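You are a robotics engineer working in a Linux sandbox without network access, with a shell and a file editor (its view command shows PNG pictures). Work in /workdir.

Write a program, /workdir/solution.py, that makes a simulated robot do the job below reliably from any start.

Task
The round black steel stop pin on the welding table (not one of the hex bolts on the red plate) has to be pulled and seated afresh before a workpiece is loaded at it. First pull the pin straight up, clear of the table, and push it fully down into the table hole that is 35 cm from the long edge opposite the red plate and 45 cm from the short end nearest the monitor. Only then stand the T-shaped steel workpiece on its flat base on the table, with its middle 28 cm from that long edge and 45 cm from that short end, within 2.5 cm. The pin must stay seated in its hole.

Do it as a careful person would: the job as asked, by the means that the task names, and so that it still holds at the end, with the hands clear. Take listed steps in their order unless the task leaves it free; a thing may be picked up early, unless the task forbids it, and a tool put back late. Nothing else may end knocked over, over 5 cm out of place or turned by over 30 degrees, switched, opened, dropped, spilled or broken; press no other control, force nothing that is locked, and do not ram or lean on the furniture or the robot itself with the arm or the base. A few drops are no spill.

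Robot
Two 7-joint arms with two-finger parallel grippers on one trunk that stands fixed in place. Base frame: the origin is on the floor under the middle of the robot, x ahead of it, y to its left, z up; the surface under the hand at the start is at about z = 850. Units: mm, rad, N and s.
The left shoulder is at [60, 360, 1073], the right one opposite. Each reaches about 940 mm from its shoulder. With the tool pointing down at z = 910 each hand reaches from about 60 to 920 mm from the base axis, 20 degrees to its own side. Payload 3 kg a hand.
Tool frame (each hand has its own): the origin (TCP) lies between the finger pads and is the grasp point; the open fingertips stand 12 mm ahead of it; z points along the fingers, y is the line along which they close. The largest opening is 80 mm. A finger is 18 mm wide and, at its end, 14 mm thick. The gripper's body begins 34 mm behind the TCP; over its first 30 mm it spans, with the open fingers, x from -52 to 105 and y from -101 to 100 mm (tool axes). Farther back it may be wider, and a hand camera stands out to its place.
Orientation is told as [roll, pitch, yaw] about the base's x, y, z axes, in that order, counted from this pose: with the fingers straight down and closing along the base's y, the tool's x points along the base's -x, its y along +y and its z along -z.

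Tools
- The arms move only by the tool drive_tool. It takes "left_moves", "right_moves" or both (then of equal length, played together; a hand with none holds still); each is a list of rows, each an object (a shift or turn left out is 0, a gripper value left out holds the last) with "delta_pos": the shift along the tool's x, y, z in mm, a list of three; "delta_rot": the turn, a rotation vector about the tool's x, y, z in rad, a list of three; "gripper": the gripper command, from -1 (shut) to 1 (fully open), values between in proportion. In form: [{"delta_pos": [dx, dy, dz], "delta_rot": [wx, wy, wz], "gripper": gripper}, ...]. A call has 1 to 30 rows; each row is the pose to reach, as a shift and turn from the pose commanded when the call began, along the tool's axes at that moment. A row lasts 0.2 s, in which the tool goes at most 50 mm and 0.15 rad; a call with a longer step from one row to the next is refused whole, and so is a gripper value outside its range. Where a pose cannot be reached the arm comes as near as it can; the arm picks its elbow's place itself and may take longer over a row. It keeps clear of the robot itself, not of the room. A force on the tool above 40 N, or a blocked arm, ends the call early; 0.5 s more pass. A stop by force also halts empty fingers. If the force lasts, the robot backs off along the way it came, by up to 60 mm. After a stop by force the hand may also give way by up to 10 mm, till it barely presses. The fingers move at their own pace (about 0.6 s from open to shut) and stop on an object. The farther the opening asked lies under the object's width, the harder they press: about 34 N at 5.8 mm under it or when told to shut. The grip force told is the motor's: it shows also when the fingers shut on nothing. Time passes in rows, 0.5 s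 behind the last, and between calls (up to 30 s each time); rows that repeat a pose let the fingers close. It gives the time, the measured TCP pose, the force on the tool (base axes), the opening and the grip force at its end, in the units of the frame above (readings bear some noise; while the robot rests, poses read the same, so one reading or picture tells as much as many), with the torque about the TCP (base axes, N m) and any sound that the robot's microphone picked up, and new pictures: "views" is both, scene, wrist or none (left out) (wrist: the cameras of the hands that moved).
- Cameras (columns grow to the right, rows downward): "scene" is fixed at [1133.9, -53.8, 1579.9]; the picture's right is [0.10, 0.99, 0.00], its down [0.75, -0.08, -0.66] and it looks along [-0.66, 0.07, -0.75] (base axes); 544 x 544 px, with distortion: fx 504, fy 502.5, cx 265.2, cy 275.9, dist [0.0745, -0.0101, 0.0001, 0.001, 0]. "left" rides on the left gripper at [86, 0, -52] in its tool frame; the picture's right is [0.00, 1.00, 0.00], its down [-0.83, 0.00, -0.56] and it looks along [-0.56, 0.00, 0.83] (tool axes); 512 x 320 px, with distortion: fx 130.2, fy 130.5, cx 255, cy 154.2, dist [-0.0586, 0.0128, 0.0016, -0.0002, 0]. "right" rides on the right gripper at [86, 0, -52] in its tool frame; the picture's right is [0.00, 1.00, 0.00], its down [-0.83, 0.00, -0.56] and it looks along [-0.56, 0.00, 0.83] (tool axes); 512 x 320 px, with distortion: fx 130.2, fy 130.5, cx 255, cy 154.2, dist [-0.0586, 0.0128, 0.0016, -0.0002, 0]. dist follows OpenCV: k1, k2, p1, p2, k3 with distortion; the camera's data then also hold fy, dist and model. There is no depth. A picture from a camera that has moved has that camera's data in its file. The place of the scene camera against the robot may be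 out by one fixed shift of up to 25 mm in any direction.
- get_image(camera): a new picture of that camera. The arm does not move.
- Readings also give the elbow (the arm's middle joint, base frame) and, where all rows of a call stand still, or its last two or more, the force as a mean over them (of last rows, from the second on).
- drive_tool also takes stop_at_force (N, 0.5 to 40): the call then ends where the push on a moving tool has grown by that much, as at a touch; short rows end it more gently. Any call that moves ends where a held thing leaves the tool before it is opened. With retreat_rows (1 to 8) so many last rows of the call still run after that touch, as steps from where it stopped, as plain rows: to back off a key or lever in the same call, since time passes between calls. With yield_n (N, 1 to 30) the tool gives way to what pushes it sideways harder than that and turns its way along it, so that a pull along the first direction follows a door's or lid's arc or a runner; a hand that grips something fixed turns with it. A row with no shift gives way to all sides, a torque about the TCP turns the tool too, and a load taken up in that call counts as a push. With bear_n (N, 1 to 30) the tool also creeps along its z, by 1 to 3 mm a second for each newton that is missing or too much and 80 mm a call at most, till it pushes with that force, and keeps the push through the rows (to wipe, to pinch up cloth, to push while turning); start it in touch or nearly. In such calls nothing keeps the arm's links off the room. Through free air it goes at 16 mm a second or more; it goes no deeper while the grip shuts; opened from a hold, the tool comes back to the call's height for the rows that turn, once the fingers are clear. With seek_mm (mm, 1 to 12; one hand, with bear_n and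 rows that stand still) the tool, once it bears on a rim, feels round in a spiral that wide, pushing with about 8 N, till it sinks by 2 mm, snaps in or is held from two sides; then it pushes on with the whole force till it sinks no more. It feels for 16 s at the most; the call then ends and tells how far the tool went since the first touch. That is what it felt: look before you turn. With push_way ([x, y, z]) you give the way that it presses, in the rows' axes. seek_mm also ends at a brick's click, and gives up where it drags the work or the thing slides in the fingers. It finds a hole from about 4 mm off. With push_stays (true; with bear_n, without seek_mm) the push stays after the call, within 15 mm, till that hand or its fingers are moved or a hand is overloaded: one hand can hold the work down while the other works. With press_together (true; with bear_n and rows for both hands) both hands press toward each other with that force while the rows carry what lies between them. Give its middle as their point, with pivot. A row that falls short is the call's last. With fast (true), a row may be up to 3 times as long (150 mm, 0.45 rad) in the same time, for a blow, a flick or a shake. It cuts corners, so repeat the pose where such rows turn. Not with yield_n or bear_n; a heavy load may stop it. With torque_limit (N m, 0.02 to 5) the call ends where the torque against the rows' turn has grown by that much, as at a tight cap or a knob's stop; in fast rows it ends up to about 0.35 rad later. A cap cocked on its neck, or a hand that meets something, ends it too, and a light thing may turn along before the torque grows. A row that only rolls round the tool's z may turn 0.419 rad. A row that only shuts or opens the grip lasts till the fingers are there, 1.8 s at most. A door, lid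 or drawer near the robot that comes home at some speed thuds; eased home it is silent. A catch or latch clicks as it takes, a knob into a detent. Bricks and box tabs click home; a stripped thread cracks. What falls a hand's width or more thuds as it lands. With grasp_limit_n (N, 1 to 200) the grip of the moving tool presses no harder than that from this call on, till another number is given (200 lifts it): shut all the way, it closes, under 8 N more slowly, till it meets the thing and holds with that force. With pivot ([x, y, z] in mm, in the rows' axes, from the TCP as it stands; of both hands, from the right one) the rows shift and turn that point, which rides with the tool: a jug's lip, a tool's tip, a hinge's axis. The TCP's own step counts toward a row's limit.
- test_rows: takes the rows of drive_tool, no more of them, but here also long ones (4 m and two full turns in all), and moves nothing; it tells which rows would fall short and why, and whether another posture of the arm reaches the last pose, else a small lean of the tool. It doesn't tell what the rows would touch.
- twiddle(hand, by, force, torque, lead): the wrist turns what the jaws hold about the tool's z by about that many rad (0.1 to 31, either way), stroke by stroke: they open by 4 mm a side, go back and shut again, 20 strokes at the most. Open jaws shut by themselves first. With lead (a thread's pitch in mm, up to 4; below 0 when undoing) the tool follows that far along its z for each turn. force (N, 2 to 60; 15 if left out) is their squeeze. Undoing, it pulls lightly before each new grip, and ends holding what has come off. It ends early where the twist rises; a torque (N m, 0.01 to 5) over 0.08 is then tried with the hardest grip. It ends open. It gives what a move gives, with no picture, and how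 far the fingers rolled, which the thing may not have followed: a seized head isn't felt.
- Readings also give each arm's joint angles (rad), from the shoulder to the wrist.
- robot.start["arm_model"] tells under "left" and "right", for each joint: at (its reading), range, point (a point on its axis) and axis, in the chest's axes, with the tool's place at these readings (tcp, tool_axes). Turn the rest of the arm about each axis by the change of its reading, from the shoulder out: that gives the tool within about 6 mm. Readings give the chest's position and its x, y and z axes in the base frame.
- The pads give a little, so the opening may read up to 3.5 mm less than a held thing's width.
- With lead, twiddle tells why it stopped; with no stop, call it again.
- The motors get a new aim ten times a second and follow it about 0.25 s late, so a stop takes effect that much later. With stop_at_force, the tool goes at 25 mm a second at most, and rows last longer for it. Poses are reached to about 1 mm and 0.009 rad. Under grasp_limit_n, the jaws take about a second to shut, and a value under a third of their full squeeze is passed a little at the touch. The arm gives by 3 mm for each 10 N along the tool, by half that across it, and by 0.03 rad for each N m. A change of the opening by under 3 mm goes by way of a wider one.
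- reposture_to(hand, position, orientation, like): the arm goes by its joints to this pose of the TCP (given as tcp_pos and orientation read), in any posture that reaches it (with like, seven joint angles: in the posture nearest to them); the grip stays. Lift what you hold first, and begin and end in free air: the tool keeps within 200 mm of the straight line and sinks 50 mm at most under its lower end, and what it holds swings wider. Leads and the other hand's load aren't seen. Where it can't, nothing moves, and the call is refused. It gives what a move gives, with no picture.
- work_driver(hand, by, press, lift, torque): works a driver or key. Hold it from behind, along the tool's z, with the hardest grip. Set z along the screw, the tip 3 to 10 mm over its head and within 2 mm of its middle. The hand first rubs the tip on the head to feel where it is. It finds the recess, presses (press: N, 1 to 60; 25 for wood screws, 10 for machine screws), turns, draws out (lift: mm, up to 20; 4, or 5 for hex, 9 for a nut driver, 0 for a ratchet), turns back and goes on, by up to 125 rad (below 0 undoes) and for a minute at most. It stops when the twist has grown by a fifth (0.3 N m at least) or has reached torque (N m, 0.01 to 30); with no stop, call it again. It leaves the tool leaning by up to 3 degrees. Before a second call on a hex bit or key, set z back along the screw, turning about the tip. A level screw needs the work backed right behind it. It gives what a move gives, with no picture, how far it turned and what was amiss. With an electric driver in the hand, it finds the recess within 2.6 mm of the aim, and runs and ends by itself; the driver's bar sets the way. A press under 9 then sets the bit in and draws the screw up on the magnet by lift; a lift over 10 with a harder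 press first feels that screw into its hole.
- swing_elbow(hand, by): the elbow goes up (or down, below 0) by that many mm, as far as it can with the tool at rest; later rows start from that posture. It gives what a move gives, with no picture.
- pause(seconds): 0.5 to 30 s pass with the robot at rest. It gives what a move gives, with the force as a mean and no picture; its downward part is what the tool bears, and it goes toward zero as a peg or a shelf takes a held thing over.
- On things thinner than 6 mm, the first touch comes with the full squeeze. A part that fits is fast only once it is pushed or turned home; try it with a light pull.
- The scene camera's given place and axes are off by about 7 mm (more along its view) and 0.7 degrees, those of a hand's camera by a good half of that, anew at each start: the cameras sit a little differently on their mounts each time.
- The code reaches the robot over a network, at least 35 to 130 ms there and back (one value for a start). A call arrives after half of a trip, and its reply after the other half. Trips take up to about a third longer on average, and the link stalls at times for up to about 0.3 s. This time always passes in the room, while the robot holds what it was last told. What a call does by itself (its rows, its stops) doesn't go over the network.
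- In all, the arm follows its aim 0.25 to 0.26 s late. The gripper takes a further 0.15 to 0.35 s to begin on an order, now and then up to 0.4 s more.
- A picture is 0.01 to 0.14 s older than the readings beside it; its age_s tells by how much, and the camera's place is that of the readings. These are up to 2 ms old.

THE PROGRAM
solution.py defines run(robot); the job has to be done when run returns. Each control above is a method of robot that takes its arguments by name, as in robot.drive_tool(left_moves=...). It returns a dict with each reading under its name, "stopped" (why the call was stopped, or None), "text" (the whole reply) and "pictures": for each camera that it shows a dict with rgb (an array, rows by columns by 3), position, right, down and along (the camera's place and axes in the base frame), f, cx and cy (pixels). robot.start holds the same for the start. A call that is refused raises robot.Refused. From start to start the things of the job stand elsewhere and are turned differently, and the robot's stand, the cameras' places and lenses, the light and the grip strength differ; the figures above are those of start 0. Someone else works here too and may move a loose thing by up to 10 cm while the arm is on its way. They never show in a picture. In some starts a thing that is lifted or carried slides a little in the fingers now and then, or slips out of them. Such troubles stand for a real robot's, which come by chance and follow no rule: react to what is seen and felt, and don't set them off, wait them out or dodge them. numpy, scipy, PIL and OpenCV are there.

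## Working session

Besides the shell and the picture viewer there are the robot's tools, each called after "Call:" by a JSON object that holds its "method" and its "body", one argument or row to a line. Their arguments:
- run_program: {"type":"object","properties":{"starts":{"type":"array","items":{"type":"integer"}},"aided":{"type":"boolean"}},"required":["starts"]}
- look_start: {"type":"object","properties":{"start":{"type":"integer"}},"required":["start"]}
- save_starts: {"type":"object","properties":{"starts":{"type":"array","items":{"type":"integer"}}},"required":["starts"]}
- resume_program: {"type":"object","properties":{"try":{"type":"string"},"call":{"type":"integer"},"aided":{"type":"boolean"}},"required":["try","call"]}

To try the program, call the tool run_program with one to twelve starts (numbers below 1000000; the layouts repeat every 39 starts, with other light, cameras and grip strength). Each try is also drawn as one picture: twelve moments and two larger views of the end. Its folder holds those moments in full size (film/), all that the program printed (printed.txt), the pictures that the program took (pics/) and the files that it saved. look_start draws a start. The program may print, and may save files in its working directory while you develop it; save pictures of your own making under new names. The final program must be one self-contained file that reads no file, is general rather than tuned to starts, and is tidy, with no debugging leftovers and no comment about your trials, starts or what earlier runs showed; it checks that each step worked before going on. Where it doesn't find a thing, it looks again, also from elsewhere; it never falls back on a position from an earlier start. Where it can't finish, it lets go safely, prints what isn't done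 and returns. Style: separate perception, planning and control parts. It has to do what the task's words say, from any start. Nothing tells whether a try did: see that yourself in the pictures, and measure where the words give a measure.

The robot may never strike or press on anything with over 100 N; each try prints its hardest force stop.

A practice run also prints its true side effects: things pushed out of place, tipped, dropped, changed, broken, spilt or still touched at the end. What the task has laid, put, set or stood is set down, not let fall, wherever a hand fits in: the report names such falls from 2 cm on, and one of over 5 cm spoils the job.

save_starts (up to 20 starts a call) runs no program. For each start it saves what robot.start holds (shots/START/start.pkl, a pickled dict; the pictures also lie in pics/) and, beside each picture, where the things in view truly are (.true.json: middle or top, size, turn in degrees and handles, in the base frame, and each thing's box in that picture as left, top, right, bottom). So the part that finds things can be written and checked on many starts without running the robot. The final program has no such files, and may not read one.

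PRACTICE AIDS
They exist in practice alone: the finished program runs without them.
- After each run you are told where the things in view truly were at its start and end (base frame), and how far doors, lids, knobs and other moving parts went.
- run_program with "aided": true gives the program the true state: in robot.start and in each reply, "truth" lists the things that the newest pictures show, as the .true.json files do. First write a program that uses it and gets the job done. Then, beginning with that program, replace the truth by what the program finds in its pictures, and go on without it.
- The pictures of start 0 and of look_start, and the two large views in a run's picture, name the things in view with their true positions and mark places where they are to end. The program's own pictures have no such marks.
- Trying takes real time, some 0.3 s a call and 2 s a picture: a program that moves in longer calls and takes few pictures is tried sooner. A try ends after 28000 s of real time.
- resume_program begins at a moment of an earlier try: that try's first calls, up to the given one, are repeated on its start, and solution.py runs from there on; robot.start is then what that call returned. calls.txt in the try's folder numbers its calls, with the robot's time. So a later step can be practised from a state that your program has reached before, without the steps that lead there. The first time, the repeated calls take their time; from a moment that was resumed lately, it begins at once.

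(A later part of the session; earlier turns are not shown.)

```bash
cd /workdir && ls && cat mk.sh && wc -l src/*.py && cat src/e_job.py
```

```text
dev
mk.sh
mont.py
mont2.py
pics
runs
shots
solution.py
src
src_bak1
start0
tab.py
#!/bin/bash
cd /workdir/src; cat a_geometry.py b_perception.py c_planning.py d_control.py e_job.py > ../solution.py
[ "$1" = dbg ] && cat z_debug.py >> ../solution.py
python -c "import ast;ast.parse(open('/workdir/solution.py').read())"
  124 src/a_geometry.py
  373 src/b_perception.py
  231 src/c_planning.py
  203 src/d_control.py
  298 src/e_job.py
   92 src/e_job_aided.py
   54 src/z_debug.py
 1375 total


# ======================================================================== the job

TEE_SURE, TEE_LIKELY = 0.66, 0.4  # fits of the workpiece's edges
PIN_SURE, PIN_LIKELY = 0.15, 0.08  # evidence for the pin's head
WORK_HEIGHT = 130                 # over the table, the hand passes above everything of the job


class Job:
    def __init__(self, robot):
        self.robot = robot
        self.arms = [Arm(robot, side) for side in ("left", "right")]
        self.lattice = Lattice({arm.side: np.zeros(6) for arm in self.arms})
        self.arm = self.frame = self.work = None
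        self.pin_index = None  # the grid index of the hole that the pin is in
        self.tee = None        # where the workpiece was last seen
        self.seat_height = None  # the tool's height when it touches the seated pin
        self.left_to_do = ["seat the pin in its hole", "stand the workpiece in its place",
                           "confirm that the pin has stayed seated"]

    @property
    def table(self):
        return self.lattice.table(*self.frame)

    @property
    def pin(self):
        return self.lattice.point(self.pin_index)

    @property
    def hole(self):
        return self.table.point(*PIN_GOAL)

    def run(self):
        self.survey()
        self.work = self.hole
        self.reseat_pin()
        self.left_to_do.pop(0)
        self.place_tee()
        self.left_to_do.pop(0)
        if not any(self.sees_pin(self.pin_index, turn) for turn in (0.8, -0.8, 0)):
            raise Unfinished("the pin is not seen in its hole any more")

    # ------------------------------------------------------------ looking

    def view(self, arm):
        view = View(arm.reply["pictures"][arm.side], self.lattice.mounts[arm.side], (arm.pose, arm.opening))
        self.lattice.add(view)
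        return view

    def look(self, pose, **options):
        self.arm.travel(pose, hold=3, views="wrist", **options)
        return self.view(self.arm)

    def use(self, arm):
        """Work with this arm from now on, with the other one drawn back."""
        self.arm = arm
        for other in self.arms:
            rest = Pose(other.shoulder + [360, np.sign(other.shoulder[1]) * 40, 110], attitude(0))
            if other is not arm and gap(other.pose.p, self.work) < 700 and gap(other.pose.p, rest.p) > 20:
                other.rise(TABLE_HEIGHT + WORK_HEIGHT)
                other.travel(rest)

    def look_at(self, target, height, ahead, turn):
        """A picture of a place on the table, taken by the nearer arm."""
        self.use(min(self.arms, key=lambda arm: gap(arm.shoulder, target) - 60 * (arm is self.arm)))
        self.arm.rise(self.table.z + WORK_HEIGHT)
        return self.look(self.arm.viewpoint(target, height, ahead, turn), opening=80)

    def workable(self, points):
        """Which points lie on the table, in reach and away from the torch at the red plate."""
        u, v = np.moveaxis(self.table.coords(points), -1, 0)
        on_table = (u > 30) & (v > 30) & (u < TABLE_SIZE[0] - 30) & (v < TABLE_SIZE[1] - 30)
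        in_reach = np.min([gap(points, arm.shoulder) for arm in self.arms], axis=0) < 980
        return on_table & in_reach & ~((u > TORCH_CORNER[0]) & (v > TORCH_CORNER[1]))

    def scan_places(self):
        """Places from which the workable part of the table can be searched, the nearest first."""
        places = self.table.point(*np.array(list(product((200, 420), (200, 450, 700, 950)))).T)
        return sorted(places[self.workable(places)], key=lambda place: gap(place, self.hole))

    def survey(self):
        """Look round from high up till the table's edges, the red plate and the monitor are found."""
        scene = self.robot.start["pictures"]["scene"]
        place, along = np.array(scene["position"]), np.array(scene["along"])
        self.work = place + along * (TABLE_HEIGHT - place[2]) / along[2]
        for arm in self.arms:
            self.view(arm)
        for arm in sorted(self.arms, key=lambda arm: gap(arm.shoulder, self.work)):
            self.use(arm)
            azimuth = arm.azimuth(self.work)
            post = arm.shoulder + 430 * heading(azimuth) + 200 * UP
            for turn, lean in ((0, 0), (0, 1.1), (0.5, 1.1), (0.8, 0.2), (-0.8, 0.2), (-0.6, 1.1)):
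                self.look(Pose(post, attitude(azimuth + turn, lean)), opening=80)
                self.frame = find_frame(self.lattice, sightings=2)
                if self.frame:
                    return
        self.frame = find_frame(self.lattice, sightings=1)
        if not self.frame:
            raise Unfinished("the table's edges, its red plate and the monitor were not all found")

    def sees_pin(self, index, turn):
        """Whether a close look shows the pin in the hole with this grid index."""
        view = self.look_at(self.lattice.point(index), 160, 100, turn)
        return pin_evidence(self.lattice, [view], self.lattice.point(index)[None])[0] > PIN_SURE

    def find_pin(self):
        """Find the hole that the pin stands in, and confirm it from close by."""
        first, tried = len(self.lattice.views) * (self.pin_index is not None), []
        for place in [self.hole] + self.scan_places():
            self.look_at(place, 220, 55, -0.8)
            feet = self.table.holes()
            feet = feet[self.workable(feet)]
            evidence = pin_evidence(self.lattice, self.lattice.views[first:], feet)
            for i in np.argsort(-evidence)[:2]:
                index = self.lattice.index(feet[i]).round()
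                if evidence[i] < PIN_LIKELY or tried.count(tuple(index)) == 2:
                    continue
                tried.append(tuple(index))
                if self.sees_pin(index, 0.8 if tried.count(tuple(index)) == 1 else 0.0):
                    self.pin_index = index
                    return
        raise Unfinished("the pin was not found")

    def glimpse_tee(self, reply):
        """Roughly where the fixed camera shows the workpiece."""
        _, tee = find_tee(View(reply["pictures"]["scene"], np.zeros(6)), self.hole, 400, self.workable)
        return tee.centre

    def tee_places(self):
        """Places at which to look for the workpiece, the likeliest first."""
        yield self.tee.centre if self.tee else self.glimpse_tee(self.robot.start)
        self.use(None)
        yield self.glimpse_tee(self.robot.get_image(camera="scene"))
        yield from self.scan_places()

    def find_tee(self):
        """Find the workpiece. A weak fit counts only if it stays put, as a reflection would not."""
        for place in self.tee_places():
            last = None
            for turn in (0, 0.8, -0.8):
                score, tee = find_tee(self.look_at(place, 170, 42, turn), place, 170, self.workable)
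                if score < TEE_LIKELY or score < TEE_SURE and last and not same_tee(tee, last, 80, 8):
                    break
                if score > TEE_SURE and gap(tee.centre, place) < 90 or last and same_tee(tee, last, 8, 4):
                    self.tee = tee
                    return tee
                last, place = tee, tee.centre
        raise Unfinished("the workpiece was not found standing on the table")

    # ------------------------------------------------------------ the pin

    def approach_pin(self, margin):
        """Plan the pin's move and go above it; a workpiece that hinders is first stood aside."""
        last = None
        for _ in range(8):
            tee = self.find_tee()
            plan = plan_pin(self.arms, self.pin, self.hole, tee, margin)
            if plan is None:
                way = np.vstack([np.linspace(self.pin, self.hole, 10), self.table.point(*TEE_GOAL)])
                if footprint_gap(tee, way).min() > 150:
                    break
                self.move_tee(None, way)
                continue
            self.use(plan.arm)
            plan.arm.rise(self.table.z + WORK_HEIGHT)
            # Seen from the same height and side, the way between the two holes is known best.
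            views = [self.look(Pose(foot + 110 * UP, plan.R), opening=80) for foot in (self.hole, self.pin)]
            score, seen = find_tee(views[0], self.hole, 120, self.workable)
            moved = score > TEE_SURE - 0.1 and not same_tee(seen, tee, 30, 8)
            if not moved or last and same_tee(tee, last, 30, 8):
                return plan
            last, self.tee = tee, seen
        raise Unfinished("the pin and its hole are not both free and in reach")

    def feel_pin(self, plan):
        """How far the pin stands above its seat; None if it is not there."""
        top = feel_pin_top(plan.arm, self.pin, plan.R, 12)
        if top and self.seat_height is None:  # the first touch also tells the table's height
            self.seat_height, self.lattice.height = top, top - FINGERTIP - HEAD_HEIGHT
            self.lattice.adjust()
        return top and top - self.seat_height

    def move_pin(self, plan, proud):
        """Take the pin to its hole, or, failing that, back; True if it went into its hole."""
        arm, grasp = plan.arm, Pose(self.pin + (plan.height + proud) * UP, plan.R)
        arm.settle(raised(grasp, 40), opening=plan.opening, hold=3)
        if not arm.feel(grasp, 6, step=3):
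            arm.grip(0)
        pin = HeldPin(plan, self.pin + (proud - SHANK_LENGTH) * UP)
        arrived = pin.move_to(self.hole)
        if arrived:
            self.pin_index = self.lattice.index(self.hole).round()
        elif not pin.move_to(self.pin) and pin.held:
            pin.touch_down(self.table.z)
        arm.release(plan.opening, self.table.z + 80)
        return arrived

    def reseat_pin(self):
        """Move the pin till it is felt seated in its hole; after a mishap all is looked at afresh."""
        for margin in (0, 8, 15, 15, 15):
            self.find_pin()
            plan = self.approach_pin(margin)
            proud = self.feel_pin(plan)
            if proud is not None and self.move_pin(plan, proud):
                proud = self.feel_pin(plan)
                if proud is not None and proud < 1.5:
                    return
        raise Unfinished("the pin could not be seated")

    # ------------------------------------------------------------ the workpiece

    def hover_over_tee(self, goal, keep_clear):
        """Bring a hand over the web, till the workpiece is seen where the grasp expects it."""
        for _ in range(6):
            plan = plan_tee(self.arms, self.tee, goal, self.pin, keep_clear, self.table)
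            if plan is None:
                raise Unfinished("the workpiece is out of reach or cannot be carried past the pin")
            hover = backed(plan.grasp, 60)
            if plan.arm is not self.arm or gap(self.arm.pose.p, hover.p) > 25:
                self.use(plan.arm)
                plan.arm.rise(self.table.z + WORK_HEIGHT)
                if gap(plan.arm.pose.p, hover.p) > 150:
                    self.look(plan.arm.viewpoint(self.tee.centre, 170, 42), opening=80)
            view = self.look(hover, opening=plan.opening, step=30)
            score, tee = find_tee(view, self.tee.centre, 60, self.workable)
            if score > TEE_LIKELY and same_tee(tee, self.tee, 25, 3):
                return plan
            self.tee = tee if score > TEE_SURE else self.find_tee()
        return None

    def lift_tee(self, plan):
        """Grip the web and lift; True if the workpiece's weight then hangs in the fingers."""
        arm, hover = plan.arm, backed(plan.grasp, 60)
        arm.settle(hover)
        if arm.feel(plan.grasp, 6, step=4):
            arm.travel(hover, step=15)
            return False
        arm.grip(0)
        if arm.opening > 2 * HEAD_RADIUS - 4:  # more than the web is between the fingers
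            arm.release(plan.opening, self.table.z + WORK_HEIGHT)
            return False
        arm.move(plan.lifted, step=5, hold=4)
        if arm.opening > TEE_PLATE / 2 and (arm.force[2] < -TEE_WEIGHT / 2 or not plan.firm):
            return True
        self.set_down_tee()
        return False

    def set_down_tee(self):
        arm, table = self.arm, self.table
        arm.move(hold=4)
        self.tee = Tee(np.r_[arm.pose.p[:2], table.z], self.tee.yaw)
        if arm.opening > TEE_PLATE / 2:
            arm.feel(raised(arm.aim, table.z + FINGERTIP - arm.aim.p[2]), TEE_WEIGHT + 2.5)
            arm.grip(36)
        arm.rise(table.z + WORK_HEIGHT)

    def move_tee(self, goal, keep_clear):
        """Carry the workpiece along its route; False if it slipped or met something on the way."""
        plan = self.hover_over_tee(goal, keep_clear)
        if plan is None or not self.lift_tee(plan):
            return False
        route = plan.route
        if not plan.arm.holds(TEE_PLATE):  # pinched askew, so it has not rolled with the hand
            places = staging_places(plan.arm, self.tee, self.table, keep_clear)
            route = plan_route(plan._replace(roll=np.zeros(3)), self.tee, places, self.pin, self.table) or []
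        carried = plan.arm.move(*route, step=5, stop_at_force=5 if plan.firm else 8)
        self.set_down_tee()
        return carried

    def place_tee(self):
        """Move the workpiece till it has been set down in its place and is seen standing there."""
        self.find_tee()
        for _ in range(12):
            goal = Tee(self.table.point(*TEE_GOAL), bearing(self.table.v_axis))
            carried = self.move_tee(goal, self.pin[None])
            if gap(self.find_tee().centre, goal.centre) < TEE_TOLERANCE / 2 and carried:
                return
        raise Unfinished("the workpiece could not be brought to its place")

    def let_go(self):
        """Set down whatever is held and take the hands clear."""
        for arm in self.arms:
            if arm.holds(2 * HEAD_RADIUS) or arm.holds(TEE_PLATE):
                arm.feel(raised(arm.aim, TABLE_HEIGHT + FINGERTIP - arm.pose.p[2]), 9)
                arm.grip(44)
            arm.rise(TABLE_HEIGHT + WORK_HEIGHT)


def run(robot):
    job = Job(robot)
    try:
        job.run()
    except Exception as trouble:  # whatever ends the job, nothing may stay in the fingers
        job.let_go()
        print(f"Stopped: {trouble}. Not done: {'; '.join(job.left_to_do)}.")
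    else:
        print("The pin is seated in its hole and the workpiece stands at it.")
```

```bash
cd /workdir && cat src/a_geometry.py src/b_perception.py
```

```text
"""Re-seat the stop pin of the welding table, then stand the T-shaped workpiece at it.

Units are mm, rad and N; places are in the robot's base frame unless said otherwise.
"""
from collections import namedtuple
from itertools import product

import cv2
import numpy as np
from scipy import optimize
from scipy.spatial.transform import Rotation

# The job, as (distance from the long edge opposite the red plate, from the monitor's end).
PIN_GOAL = (350, 450)
TEE_GOAL = (280, 450)
TEE_TOLERANCE = 25

# The shapes of the things.
TABLE_HEIGHT = 850
TABLE_SIZE = (1000, 1500)
HOLE_PITCH, HOLE_RADIUS = 100, 8
HEAD_RADIUS, HEAD_HEIGHT, SHANK_LENGTH = 12.5, 36, 26
TEE_LENGTH, TEE_WIDTH, TEE_HEIGHT, TEE_PLATE = 165, 40, 50, 6
PIN_WEIGHT, TEE_WEIGHT = 1.7, 6.4
TORCH_CORNER = (580, 700)  # on the table beyond this, the torch and its hose are in the way
FINGERTIP = 12


class Unfinished(Exception):
    """A step that could not be done."""


# ======================================================================== geometry

UP = np.array([0.0, 0.0, 1.0])
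TOOL_DOWN = np.diag([-1.0, 1.0, -1.0])

Pose = namedtuple("Pose", "p R")
Tee = namedtuple("Tee", "centre yaw")  # the middle of its underside, and its web's bearing


def rot(vector):
    return Rotation.from_rotvec(vector).as_matrix()


def rotvec(matrix):
    return Rotation.from_matrix(matrix).as_rotvec()


def wrap(angle, period=2 * np.pi):
    return (angle + period / 2) % period - period / 2


def unit(vector):
    return vector / np.linalg.norm(vector)


def heading(angle):
    return np.array([np.cos(angle), np.sin(angle), 0.0])


def bearing(vector):
    return np.arctan2(vector[1], vector[0])


def gap(a, b):
    """Distance in the ground plan."""
    return np.linalg.norm((a - b)[..., :2], axis=-1)


def attitude(yaw, lean=0.0):
    """Tool axes with the camera looking toward `yaw` and the fingers leaning that way."""
    return rot(UP * yaw) @ rot([0, -lean, 0]) @ TOOL_DOWN


def raised(pose, height):
    return Pose(pose.p + height * UP, pose.R)


def backed(pose, distance):
    return Pose(pose.p - distance * pose.R[:, 2], pose.R)


class Table:
    """The table top: u counts from the edge opposite the red plate, v from the monitor's end."""

    def __init__(self, corner, u_axis, v_axis):
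        self.corner, self.u_axis, self.v_axis = corner, u_axis, v_axis
        self.z = corner[2]

    def point(self, u, v):
        return self.corner + np.multiply.outer(u, self.u_axis) + np.multiply.outer(v, self.v_axis)

    def coords(self, point):
        return (point - self.corner) @ np.array([self.u_axis, self.v_axis]).T

    def holes(self):
        u, v = np.meshgrid(*(np.arange(HOLE_PITCH / 2, size, HOLE_PITCH) for size in TABLE_SIZE))
        return self.point(u.ravel(), v.ravel())


def hand_boxes(opening):
    """Boxes (low and high corner, tool frame) that hold the gripper and its camera."""
    half = opening / 2
    boxes = [((-33, -101, -110), (33, 101, -34)), ((-52, -46, -110), (105, 46, -34))]
    for z0, z1, thickness in ((-9, FINGERTIP, 15), (-34, -9, 28)):
        boxes += [((-10, half, z0), (10, half + thickness, z1)),
                  ((-10, -half - thickness, z0), (10, -half, z1))]
    return np.array(boxes, float)


def box_corners(boxes):
    picks = np.array(list(product((0, 1), repeat=3)))
    return boxes[:, picks, np.arange(3)]


def tee_axes(tee):
    return np.array([heading(tee.yaw), heading(tee.yaw + np.pi / 2), UP])


def same_tee(a, b, along, across):
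    """Whether two places of the workpiece agree, within so much along and across its web."""
    shift = abs(tee_axes(a)[:2] @ (a.centre - b.centre))
    return (shift < (along, across)).all() and abs(wrap(a.yaw - b.yaw, np.pi)) < across / 75


# ======================================================================== perception

class View:
    """A picture. `mount` is the camera's estimated turn and shift; `hand` its hand's pose and opening."""

    def __init__(self, picture, mount, hand=None):
        self.rgb, self.mount = picture["rgb"], mount
        self.place = np.array(picture["position"], float)
        self.axes = np.array([picture["right"], picture["down"], picture["along"]], float).T
        self.focal = np.array([picture["f"], picture.get("fy", picture["f"])])
        self.centre = np.array([picture["cx"], picture["cy"]])
        self.dist = np.array(picture.get("dist", np.zeros(5)), float)
        self.widest = 1.1 * np.linalg.norm((self.centre + 1) / self.focal)
        self.light = np.log(cv2.cvtColor(self.rgb, cv2.COLOR_RGB2GRAY).astype(np.float32) + 10)
        self.free = self.beside_hand(*hand) if hand else np.ones_like(self.light)
        colour = cv2.GaussianBlur(self.rgb.astype(np.float32), None, 0.7) + 5
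        r, g, b = np.moveaxis(colour / np.median(colour[self.free > 0], axis=0), -1, 0)
        self.redness = ((r > 1.35 * g) & (r > 1.35 * b) & (g < 1.25 * b)).astype(np.float32)
        self.holes = np.zeros((0, 2))  # pixels

    def camera(self, mount=None):
        mount = self.mount if mount is None else mount
        return self.place + self.axes @ mount[3:], self.axes @ rot(mount[:3])

    def project(self, points, mount=None):
        place, axes = self.camera(mount)
        local = (points - place) @ axes
        x, y = np.moveaxis(local[..., :2] / np.maximum(local[..., 2:], 1e-3), -1, 0)
        k1, k2, p1, p2, k3 = self.dist
        r2 = np.minimum(x * x + y * y, self.widest ** 2)
        radial = 1 + r2 * (k1 + r2 * (k2 + r2 * k3))
        bent = np.stack([x * radial + 2 * p1 * x * y + p2 * (r2 + 2 * x * x),
                         y * radial + 2 * p2 * x * y + p1 * (r2 + 2 * y * y)], -1)
        seen = (local[..., 2] > 1) & (r2 < self.widest ** 2)
        return np.where(seen[..., None], bent * self.focal + self.centre, -1000.0)

    def rays(self, pixels):
        bent = ((np.asarray(pixels, float) - self.centre) / self.focal).reshape(-1, 1, 2)
        flat = cv2.undistortPointsIter(bent, np.eye(3), self.dist, None, None, (1, 40, 0))
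        return np.c_[flat.reshape(-1, 2), np.ones(len(flat))] @ self.camera()[1].T

    def on_plane(self, pixels, z):
        place, rays = self.camera()[0], self.rays(pixels)
        return place + rays * (z - place[2]) / rays[:, 2:]

    def beside_hand(self, pose, opening):
        """1 where the picture is not taken up by the gripper itself."""
        free = np.ones(self.light.shape, np.uint8)
        for corners in box_corners(hand_boxes(opening)[2:]):
            outline = self.project(pose.p + corners @ pose.R.T)
            cv2.fillConvexPoly(free, cv2.convexHull(outline.astype(np.int32)), 0)
        body_edge = self.project(pose.p + pose.R @ [33, 0, -34])
        free[int(body_edge[1]):] = 0
        return cv2.erode(free, np.ones((11, 11), np.uint8), borderValue=1).astype(np.float32)

    def sample(self, points, image=None):
        """The picture's values at points of the room, and which of the points are in sight."""
        pixels = self.project(points).astype(np.float32)
        values = cv2.remap(self.light if image is None else image, pixels, None, cv2.INTER_LINEAR,
                           borderMode=cv2.BORDER_REPLICATE)
        return values, cv2.remap(self.free, pixels, None, cv2.INTER_LINEAR) > 0.99

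    def sharpness(self, points):
        """Pixels per mm on the table, in the direction in which they are fewest."""
        away = (points - self.place) * [1, 1, 0] + 1e-6
        step = away / np.linalg.norm(away, axis=-1, keepdims=True)
        return np.linalg.norm(self.project(points + step) - self.project(points), axis=-1)


def plane_grid(centre, yaw, half, step):
    """Points of a level plane round `centre`; columns run toward `yaw`, rows to the left of it."""
    along, across = (np.arange(-(size // step), size // step + 1) * step for size in np.broadcast_to(half, 2))
    return (centre + along[None, :, None] * heading(yaw)
            + across[:, None, None] * heading(yaw + np.pi / 2))


def find_holes(view, z):
    """The pixels of round spots on the table's plane that are darker than all round them."""
    step = 2.0
    grid = plane_grid(np.r_[view.place[:2], z], 0, min(800, 4 * (view.place[2] - z)), step)
    light, seen = view.sample(grid)
    smooth = cv2.GaussianBlur(light, None, 2.5 / step)
    ring = np.zeros((15, 15), np.uint8)
    cv2.circle(ring, (7, 7), 7, 1)
    contrast = cv2.erode(smooth, ring) - cv2.GaussianBlur(light, None, 3.5 / step)
    seen = cv2.erode(seen.astype(np.uint8), np.ones((15, 15), np.uint8), borderValue=0) > 0
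    peaks = seen & (contrast > 0.15) & (contrast == cv2.dilate(contrast, np.ones((21, 21), np.uint8)))
    centres = []
    for row, column in np.argwhere(peaks):
        window = np.s_[row - 7:row + 8, column - 7:column + 8]
        patch = np.exp(light[window])
        darkest, around = np.exp(smooth[row, column]), np.exp(smooth[window][ring > 0].min())
        weight = np.clip((around - patch) / (around - darkest), 0.25, 0.75) - 0.25
        if 60 < np.count_nonzero(weight > 0.25) * step ** 2 < 380:
            centres.append((weight[..., None] * grid[window]).sum((0, 1)) / weight.sum())
    centres = np.reshape(centres, (-1, 3))
    return view.project(centres[view.sharpness(centres) > 0.09])


class Lattice:
    """The table's grid of holes, fitted together with the hand cameras' mounts."""

    def __init__(self, mounts):
        self.mounts, self.views = mounts, []
        self.height = TABLE_HEIGHT
        self.state = None  # a hole's x, y and z, and the bearing of the rows

    def point(self, index, state=None):
        state = self.state if state is None else state
        return state[:3] + HOLE_PITCH * index @ [heading(state[3]), heading(state[3] + np.pi / 2)]

    def index(self, points):
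        axes = np.array([heading(self.state[3]), heading(self.state[3] + np.pi / 2)])
        return (points - self.state[:3]) @ axes.T / HOLE_PITCH

    def table(self, corner, u_step, v_step):
        """The table with its corner at a grid index and its sides along two grid steps."""
        origin = self.point(corner)
        return Table(origin, *(unit(self.point(corner + step) - origin) for step in (u_step, v_step)))

    def matches(self, view, tolerance=3.0):
        """The grid indices and the pixels of the spots in a view that lie on the grid."""
        if not len(view.holes):
            return np.zeros((0, 2)), view.holes
        index = self.index(view.on_plane(view.holes, self.state[2]))
        on_table = np.linalg.norm(index - index.round(), axis=1) * HOLE_PITCH
        in_picture = np.linalg.norm(view.project(self.point(index.round())) - view.holes, axis=1)
        near = (on_table < 5 * tolerance) | (in_picture < tolerance) & (on_table < 10 * tolerance)
        return index.round()[near], view.holes[near]

    def add(self, view):
        view.holes = find_holes(view, self.height)
        self.views.append(view)
        if self.state is not None or self.guess(view):
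            self.adjust()

    def guess(self, view):
        """A first grid from the turn at which the spots repeat best."""
        if len(view.holes) < 15:
            return False
        spots = view.on_plane(view.holes, self.height)
        middle = np.median(spots, axis=0)
        angles = np.radians(np.arange(0, 180, 0.25))
        phases = np.exp(2j * np.pi * (spots - middle)[:, :2] @ [np.cos(angles), np.sin(angles)] / HOLE_PITCH)
        first, second = phases.mean(0).reshape(2, -1)
        best = np.argmax(abs(first) + abs(second))
        if min(abs(first[best]), abs(second[best])) < 0.5:
            return False
        shift = np.angle([first[best], second[best]]) / (2 * np.pi)
        self.state = np.r_[self.point(shift, np.r_[middle, angles[best]]), angles[best]]
        return True

    def adjust(self):
        sightings = [(view, *self.matches(view)) for view in self.views]
        sides = list(self.mounts)
        owner = {id(self.mounts[side]): i for i, side in enumerate(sides)}
        spread = np.array([0.006, 0.006, 0.006, 4, 4, 8])

        def residuals(x):
            state, mounts = x[:4], x[4:].reshape(-1, 6)
            errors = np.concatenate([(view.project(self.point(index, state), mounts[owner[id(view.mount)]])
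                                      - pixels).ravel() / 0.3 for view, index, pixels in sightings])
            tempered = np.sign(errors) * np.sqrt(np.log1p(errors ** 2))
            return np.r_[tempered, (mounts / spread).ravel(), (state[2] - self.height) / 0.5]

        start = np.r_[self.state, np.concatenate([self.mounts[side] for side in sides])]
        scale = np.r_[3, 3, 3, 0.005, np.tile(spread, len(sides))]
        x = optimize.least_squares(residuals, start, x_scale=scale, max_nfev=25, ftol=1e-5).x
        self.state = x[:4]
        for side, mount in zip(sides, x[4:].reshape(-1, 6)):
            self.mounts[side][:] = mount


def find_outline(lattice):
    """Which part of the grid is the table: a corner and the ways along the short and the long side."""
    span = 24
    index = np.stack(np.mgrid[-span:span + 1, -span:span + 1], -1)
    nodes = lattice.point(index)
    votes = np.zeros(index.shape[:2])
    for view in lattice.views:
        found = lattice.matches(view)[0].astype(int) + span
        if len(found) < 8:
            continue
        samples = [view.sample(lattice.point(index + shift)) for shift in product((-0.3, 0, 0.3), repeat=2)]
        light = np.median([values for values, _ in samples], axis=0)
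        sharpness = view.sharpness(nodes)
        seen = np.all([seen for _, seen in samples], axis=0) & (sharpness > 0.03)
        bright = light > np.median(light[tuple(found.T)]) + 0.45
        vote = seen * np.where(bright, -1.0, np.where(sharpness > 0.15, 0, 0.3))
        vote[tuple(found.T)] = 1.5
        votes += vote
    fits = []
    for long_side in (0, 1):
        shape = np.array(TABLE_SIZE[::-1] if long_side == 0 else TABLE_SIZE) // HOLE_PITCH
        sums = np.lib.stride_tricks.sliding_window_view(votes, shape).sum((2, 3))
        fits += [(score, first, long_side) for first, score in np.ndenumerate(sums)]
    (best, first, long_side), (second, _, _) = sorted(fits)[:-3:-1]
    if best - second < 8:
        return None
    return np.array(first) - span - 0.5, np.eye(2)[1 - long_side], np.eye(2)[long_side]


def red_side(views, table):
    """1 if the red plate lies at the table's far long edge, -1 if at the near one, else None."""
    step, (width, length) = 5, TABLE_SIZE
    u, v = np.meshgrid(np.arange(0, width, step), np.arange(0, length, step))
    red, looks = np.zeros(u.shape), np.zeros(u.shape)
    for view in views:
        redness, seen = view.sample(table.point(u, v) + 15 * UP, view.redness)
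        red += seen * redness
        looks += seen
    red = red > looks / 3
    near, far = (red[part].sum() * step ** 2 for part in (u < width / 3, u > 2 * width / 3))
    if max(near, far) < max(15000, 3 * min(near, far)):
        return None
    return 1 if far > near else -1


def is_upright_rectangle(view, contour):
    """Whether an outline has four straight sides, as an upright rectangle would show them."""
    outline = contour[:, 0]
    corners = cv2.approxPolyDP(cv2.convexHull(contour), 0.04 * cv2.arcLength(contour, True), True)[:, 0]
    if len(corners) != 4:
        return False
    first, *others = sorted(np.abs(outline - corner).sum(1).argmin() for corner in corners)
    rays = np.roll(view.rays(outline), -first, axis=0)
    rays /= np.linalg.norm(rays, axis=1, keepdims=True)
    normals = []
    for side in np.split(rays, np.array(others) - first):
        if len(side) < 10:
            return False
        normal = np.linalg.svd(side[2:-2], full_matrices=False)[2][2]
        if np.percentile(abs(side[2:-2] @ normal), 80) * view.focal[0] > 0.7 + len(side) / 150:
            return False
        normals.append(normal)
    normals = np.roll(normals, int(abs(normals[0][2]) > abs(normals[1][2])), axis=0)
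    level = np.cross(normals[1], normals[3])
    return abs(normals[::2, 2]).max() < 0.2 and abs(level[2]) < 0.3 * np.linalg.norm(level)


def find_screen(view):
    """The ray to a lit screen: a bright rectangle with a picture on it, in a black frame."""
    wall = np.percentile(view.light[view.free > 0], 75)
    dip = cv2.morphologyEx(view.light, cv2.MORPH_BLACKHAT, np.ones((7, 7), np.uint8))
    darkest = cv2.erode(view.light, np.ones((7, 7), np.uint8))
    for level in (0.5, 0.3, 0.2, 0.12):
        bright = ((dip < level) & (view.light > wall - 0.6)).astype(np.uint8)
        _, labels, stats, _ = cv2.connectedComponentsWithStats(bright, connectivity=4)
        for label in 1 + np.flatnonzero(stats[1:, cv2.CC_STAT_AREA] > 200):
            contour = cv2.findContours((labels == label).astype(np.uint8), cv2.RETR_EXTERNAL,
                                       cv2.CHAIN_APPROX_NONE)[0][0]
            ray = unit(view.rays(contour.mean(0))[0])
            inside = cv2.drawContours(np.zeros_like(bright), [contour], 0, 1, -1)
            content = view.light[cv2.erode(inside, np.ones((5, 5), np.uint8)) > 0]
            if ray[2] < -0.25 or len(content) < 80:
                continue
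            dim, lit = np.percentile(content, (8, 75))
            frame = np.percentile(darkest[contour[:, 0, 1], contour[:, 0, 0]], 70)
            glows = lit > max(wall - 0.05, dim + 0.2, frame + 1)
            if glows and is_upright_rectangle(view, contour):
                return ray
    return None


def monitor_side(views, table, sightings):
    """1 if so many views show the monitor at the table's end v = 0, -1 if at the other, else None."""
    votes = 0
    for view in views:
        ray = find_screen(view)
        if ray is not None:
            v = table.coords(view.place + np.outer((500, 1500), ray))[:, 1]
            votes += np.sign(TABLE_SIZE[1] / 2 - v).sum() / 2
    return np.sign(votes) if abs(votes) >= sightings else None


def find_frame(lattice, sightings):
    """The table's corner and steps on the grid, counted as the job counts them; None if unsure."""
    outline = find_outline(lattice) if lattice.state is not None else None
    if outline is None:
        return None
    corner, *steps = outline
    table = lattice.table(*outline)
    signs = red_side(lattice.views, table), monitor_side(lattice.views, table, sightings)
    if None in signs:
        return None
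    for sign, step, size in zip(signs, steps, TABLE_SIZE):
        corner = corner + (sign < 0) * step * size / HOLE_PITCH
    return corner, signs[0] * steps[0], signs[1] * steps[1]


def pin_contrast(view, feet):
    """How much darker than both its flanks a pin's side would be at each foot; NaN if out of sight."""
    sight = view.camera()[0] - feet
    front = sight * [1, 1, 0] / np.linalg.norm(sight[:, :2], axis=1, keepdims=True)
    angles = np.radians(np.linspace(-50, 50, 5))
    head = HEAD_RADIUS * np.c_[np.cos(angles), np.sin(angles)]
    spots = np.r_[[(5, -19), (5, -17)], head, [(5, 17), (5, 19)]]
    columns = feet[:, None] + spots @ np.stack([front, np.cross(UP, front)], 1)
    points = columns[:, :, None] + np.linspace(10, HEAD_HEIGHT - 2, 9)[:, None] * UP
    light, seen = view.sample(points.reshape(len(feet), -1, 3))
    left, side, right = np.split(light, (18, 63), axis=1)
    rays = points[:, 2:7].reshape(len(feet), -1, 3) - view.camera()[0]
    behind = sight[:, None] - rays * sight[:, None, 2:] / rays[..., 2:]
    telling = gap(behind, 0) > HOLE_RADIUS + 3  # an open hole would be dark as well
    ranked = np.sort(np.where(telling, side, np.inf), axis=1)
    dark = ranked[np.arange(len(feet)), telling.sum(1) * 2 // 5]
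    usable = seen.all(1) & (view.sharpness(feet) > 0.1) & (telling.sum(1) > 15)
    return np.where(usable, np.minimum(np.median(left, 1), np.median(right, 1)) - dark, np.nan)


def pin_evidence(lattice, views, feet):
    """For each hole, how much speaks for a pin in it: a dark head, no open hole, no red plate."""
    total, weights = np.zeros(len(feet)), np.full(len(feet), 0.15)
    index = lattice.index(feet).round()
    for view in views:
        contrast, weight = pin_contrast(view, feet), np.minimum(view.sharpness(feet), 0.5)
        found = (index[:, None] == lattice.matches(view, 0.5)[0]).all(2).any(1)
        colour, _ = view.sample(feet[:, None] + [25 * heading(k) + 15 * UP for k in range(6)], view.redness)
        value = np.clip(contrast, -0.1, 0.6) - 0.3 * (found & (weight > 0.25)) - (colour.mean(1) > 0.3)
        total += np.nan_to_num(weight * value)
        weights += weight * np.isfinite(value)
    return total / weights


def edge_strength(gradient, length, step):
    """The contrast of edges that run along the rows, averaged over pieces of the given length."""
    pieces = cv2.blur(gradient, (int(length / step) | 1, 1))
    return np.tanh(pieces / 0.05)


def tee_scores(view, centre, yaw, half, step):
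    """How well the workpiece's edges fit a view, for each of its places on a level grid."""
    def gradients(height):
        light, seen = view.sample(plane_grid(centre + height * UP, yaw, half + np.array([100, 30]), step))
        seen = cv2.erode(seen.astype(np.uint8), np.ones((3, 3), np.uint8))
        return [seen * part for part in np.gradient(cv2.GaussianBlur(light, None, 1.0 / step), step)]

    def shifted(image, along, across):
        size = int(half // step) * 2 + 1
        middle = ((image.shape[1] - 1) / 2 + along / step, (image.shape[0] - 1) / 2 + across / step)
        return cv2.getRectSubPix(image.astype(np.float32), (size, size), middle)

    def line(image, across):
        return np.mean([shifted(image, along, across) for along in (-64, -32, 0, 32, 64)], axis=0)

    (top, top_ends), (base, base_ends) = gradients(TEE_HEIGHT), gradients(TEE_PLATE)
    top, base = edge_strength(top, 32, step), abs(edge_strength(base, 32, step))
    top_ends, base_ends = edge_strength(top_ends.T, 4, step).T, abs(edge_strength(base_ends.T, 30, step).T)
    end, plate = TEE_LENGTH / 2, TEE_PLATE / 2
    stripe = line(np.maximum(top, -0.3), -plate) + line(np.maximum(-top, -0.3), plate)
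    sides = line(base, -TEE_WIDTH / 2) + line(base, TEE_WIDTH / 2)
    ends = shifted(base_ends, -end, 0) + shifted(base_ends, end, 0)
    tips = shifted(top_ends, -end, 0) - shifted(top_ends, end, 0)
    return (stripe + 0.6 * sides + 0.25 * ends + 0.15 * tips) / 4


def match_tee(view, centre, yaws, half, step, allowed):
    best = (-np.inf, None)
    for yaw in yaws:
        places = plane_grid(centre, yaw, half, step)
        scores = tee_scores(view, centre, yaw, half, step) * allowed(places)
        peak = np.unravel_index(scores.argmax(), scores.shape)
        if scores[peak] > best[0]:
            best = scores[peak], Tee(places[peak], yaw)
    return best


def find_tee(view, near, radius, allowed):
    """How well the standing workpiece fits a view, and where, at the allowed places round `near`."""
    _, tee = match_tee(view, near, np.radians(np.arange(0, 180, 3)), radius, 2.5, allowed)
    return match_tee(view, tee.centre, tee.yaw + np.radians(np.arange(-3, 3.1, 0.5)), 14, 1.0, allowed)
```

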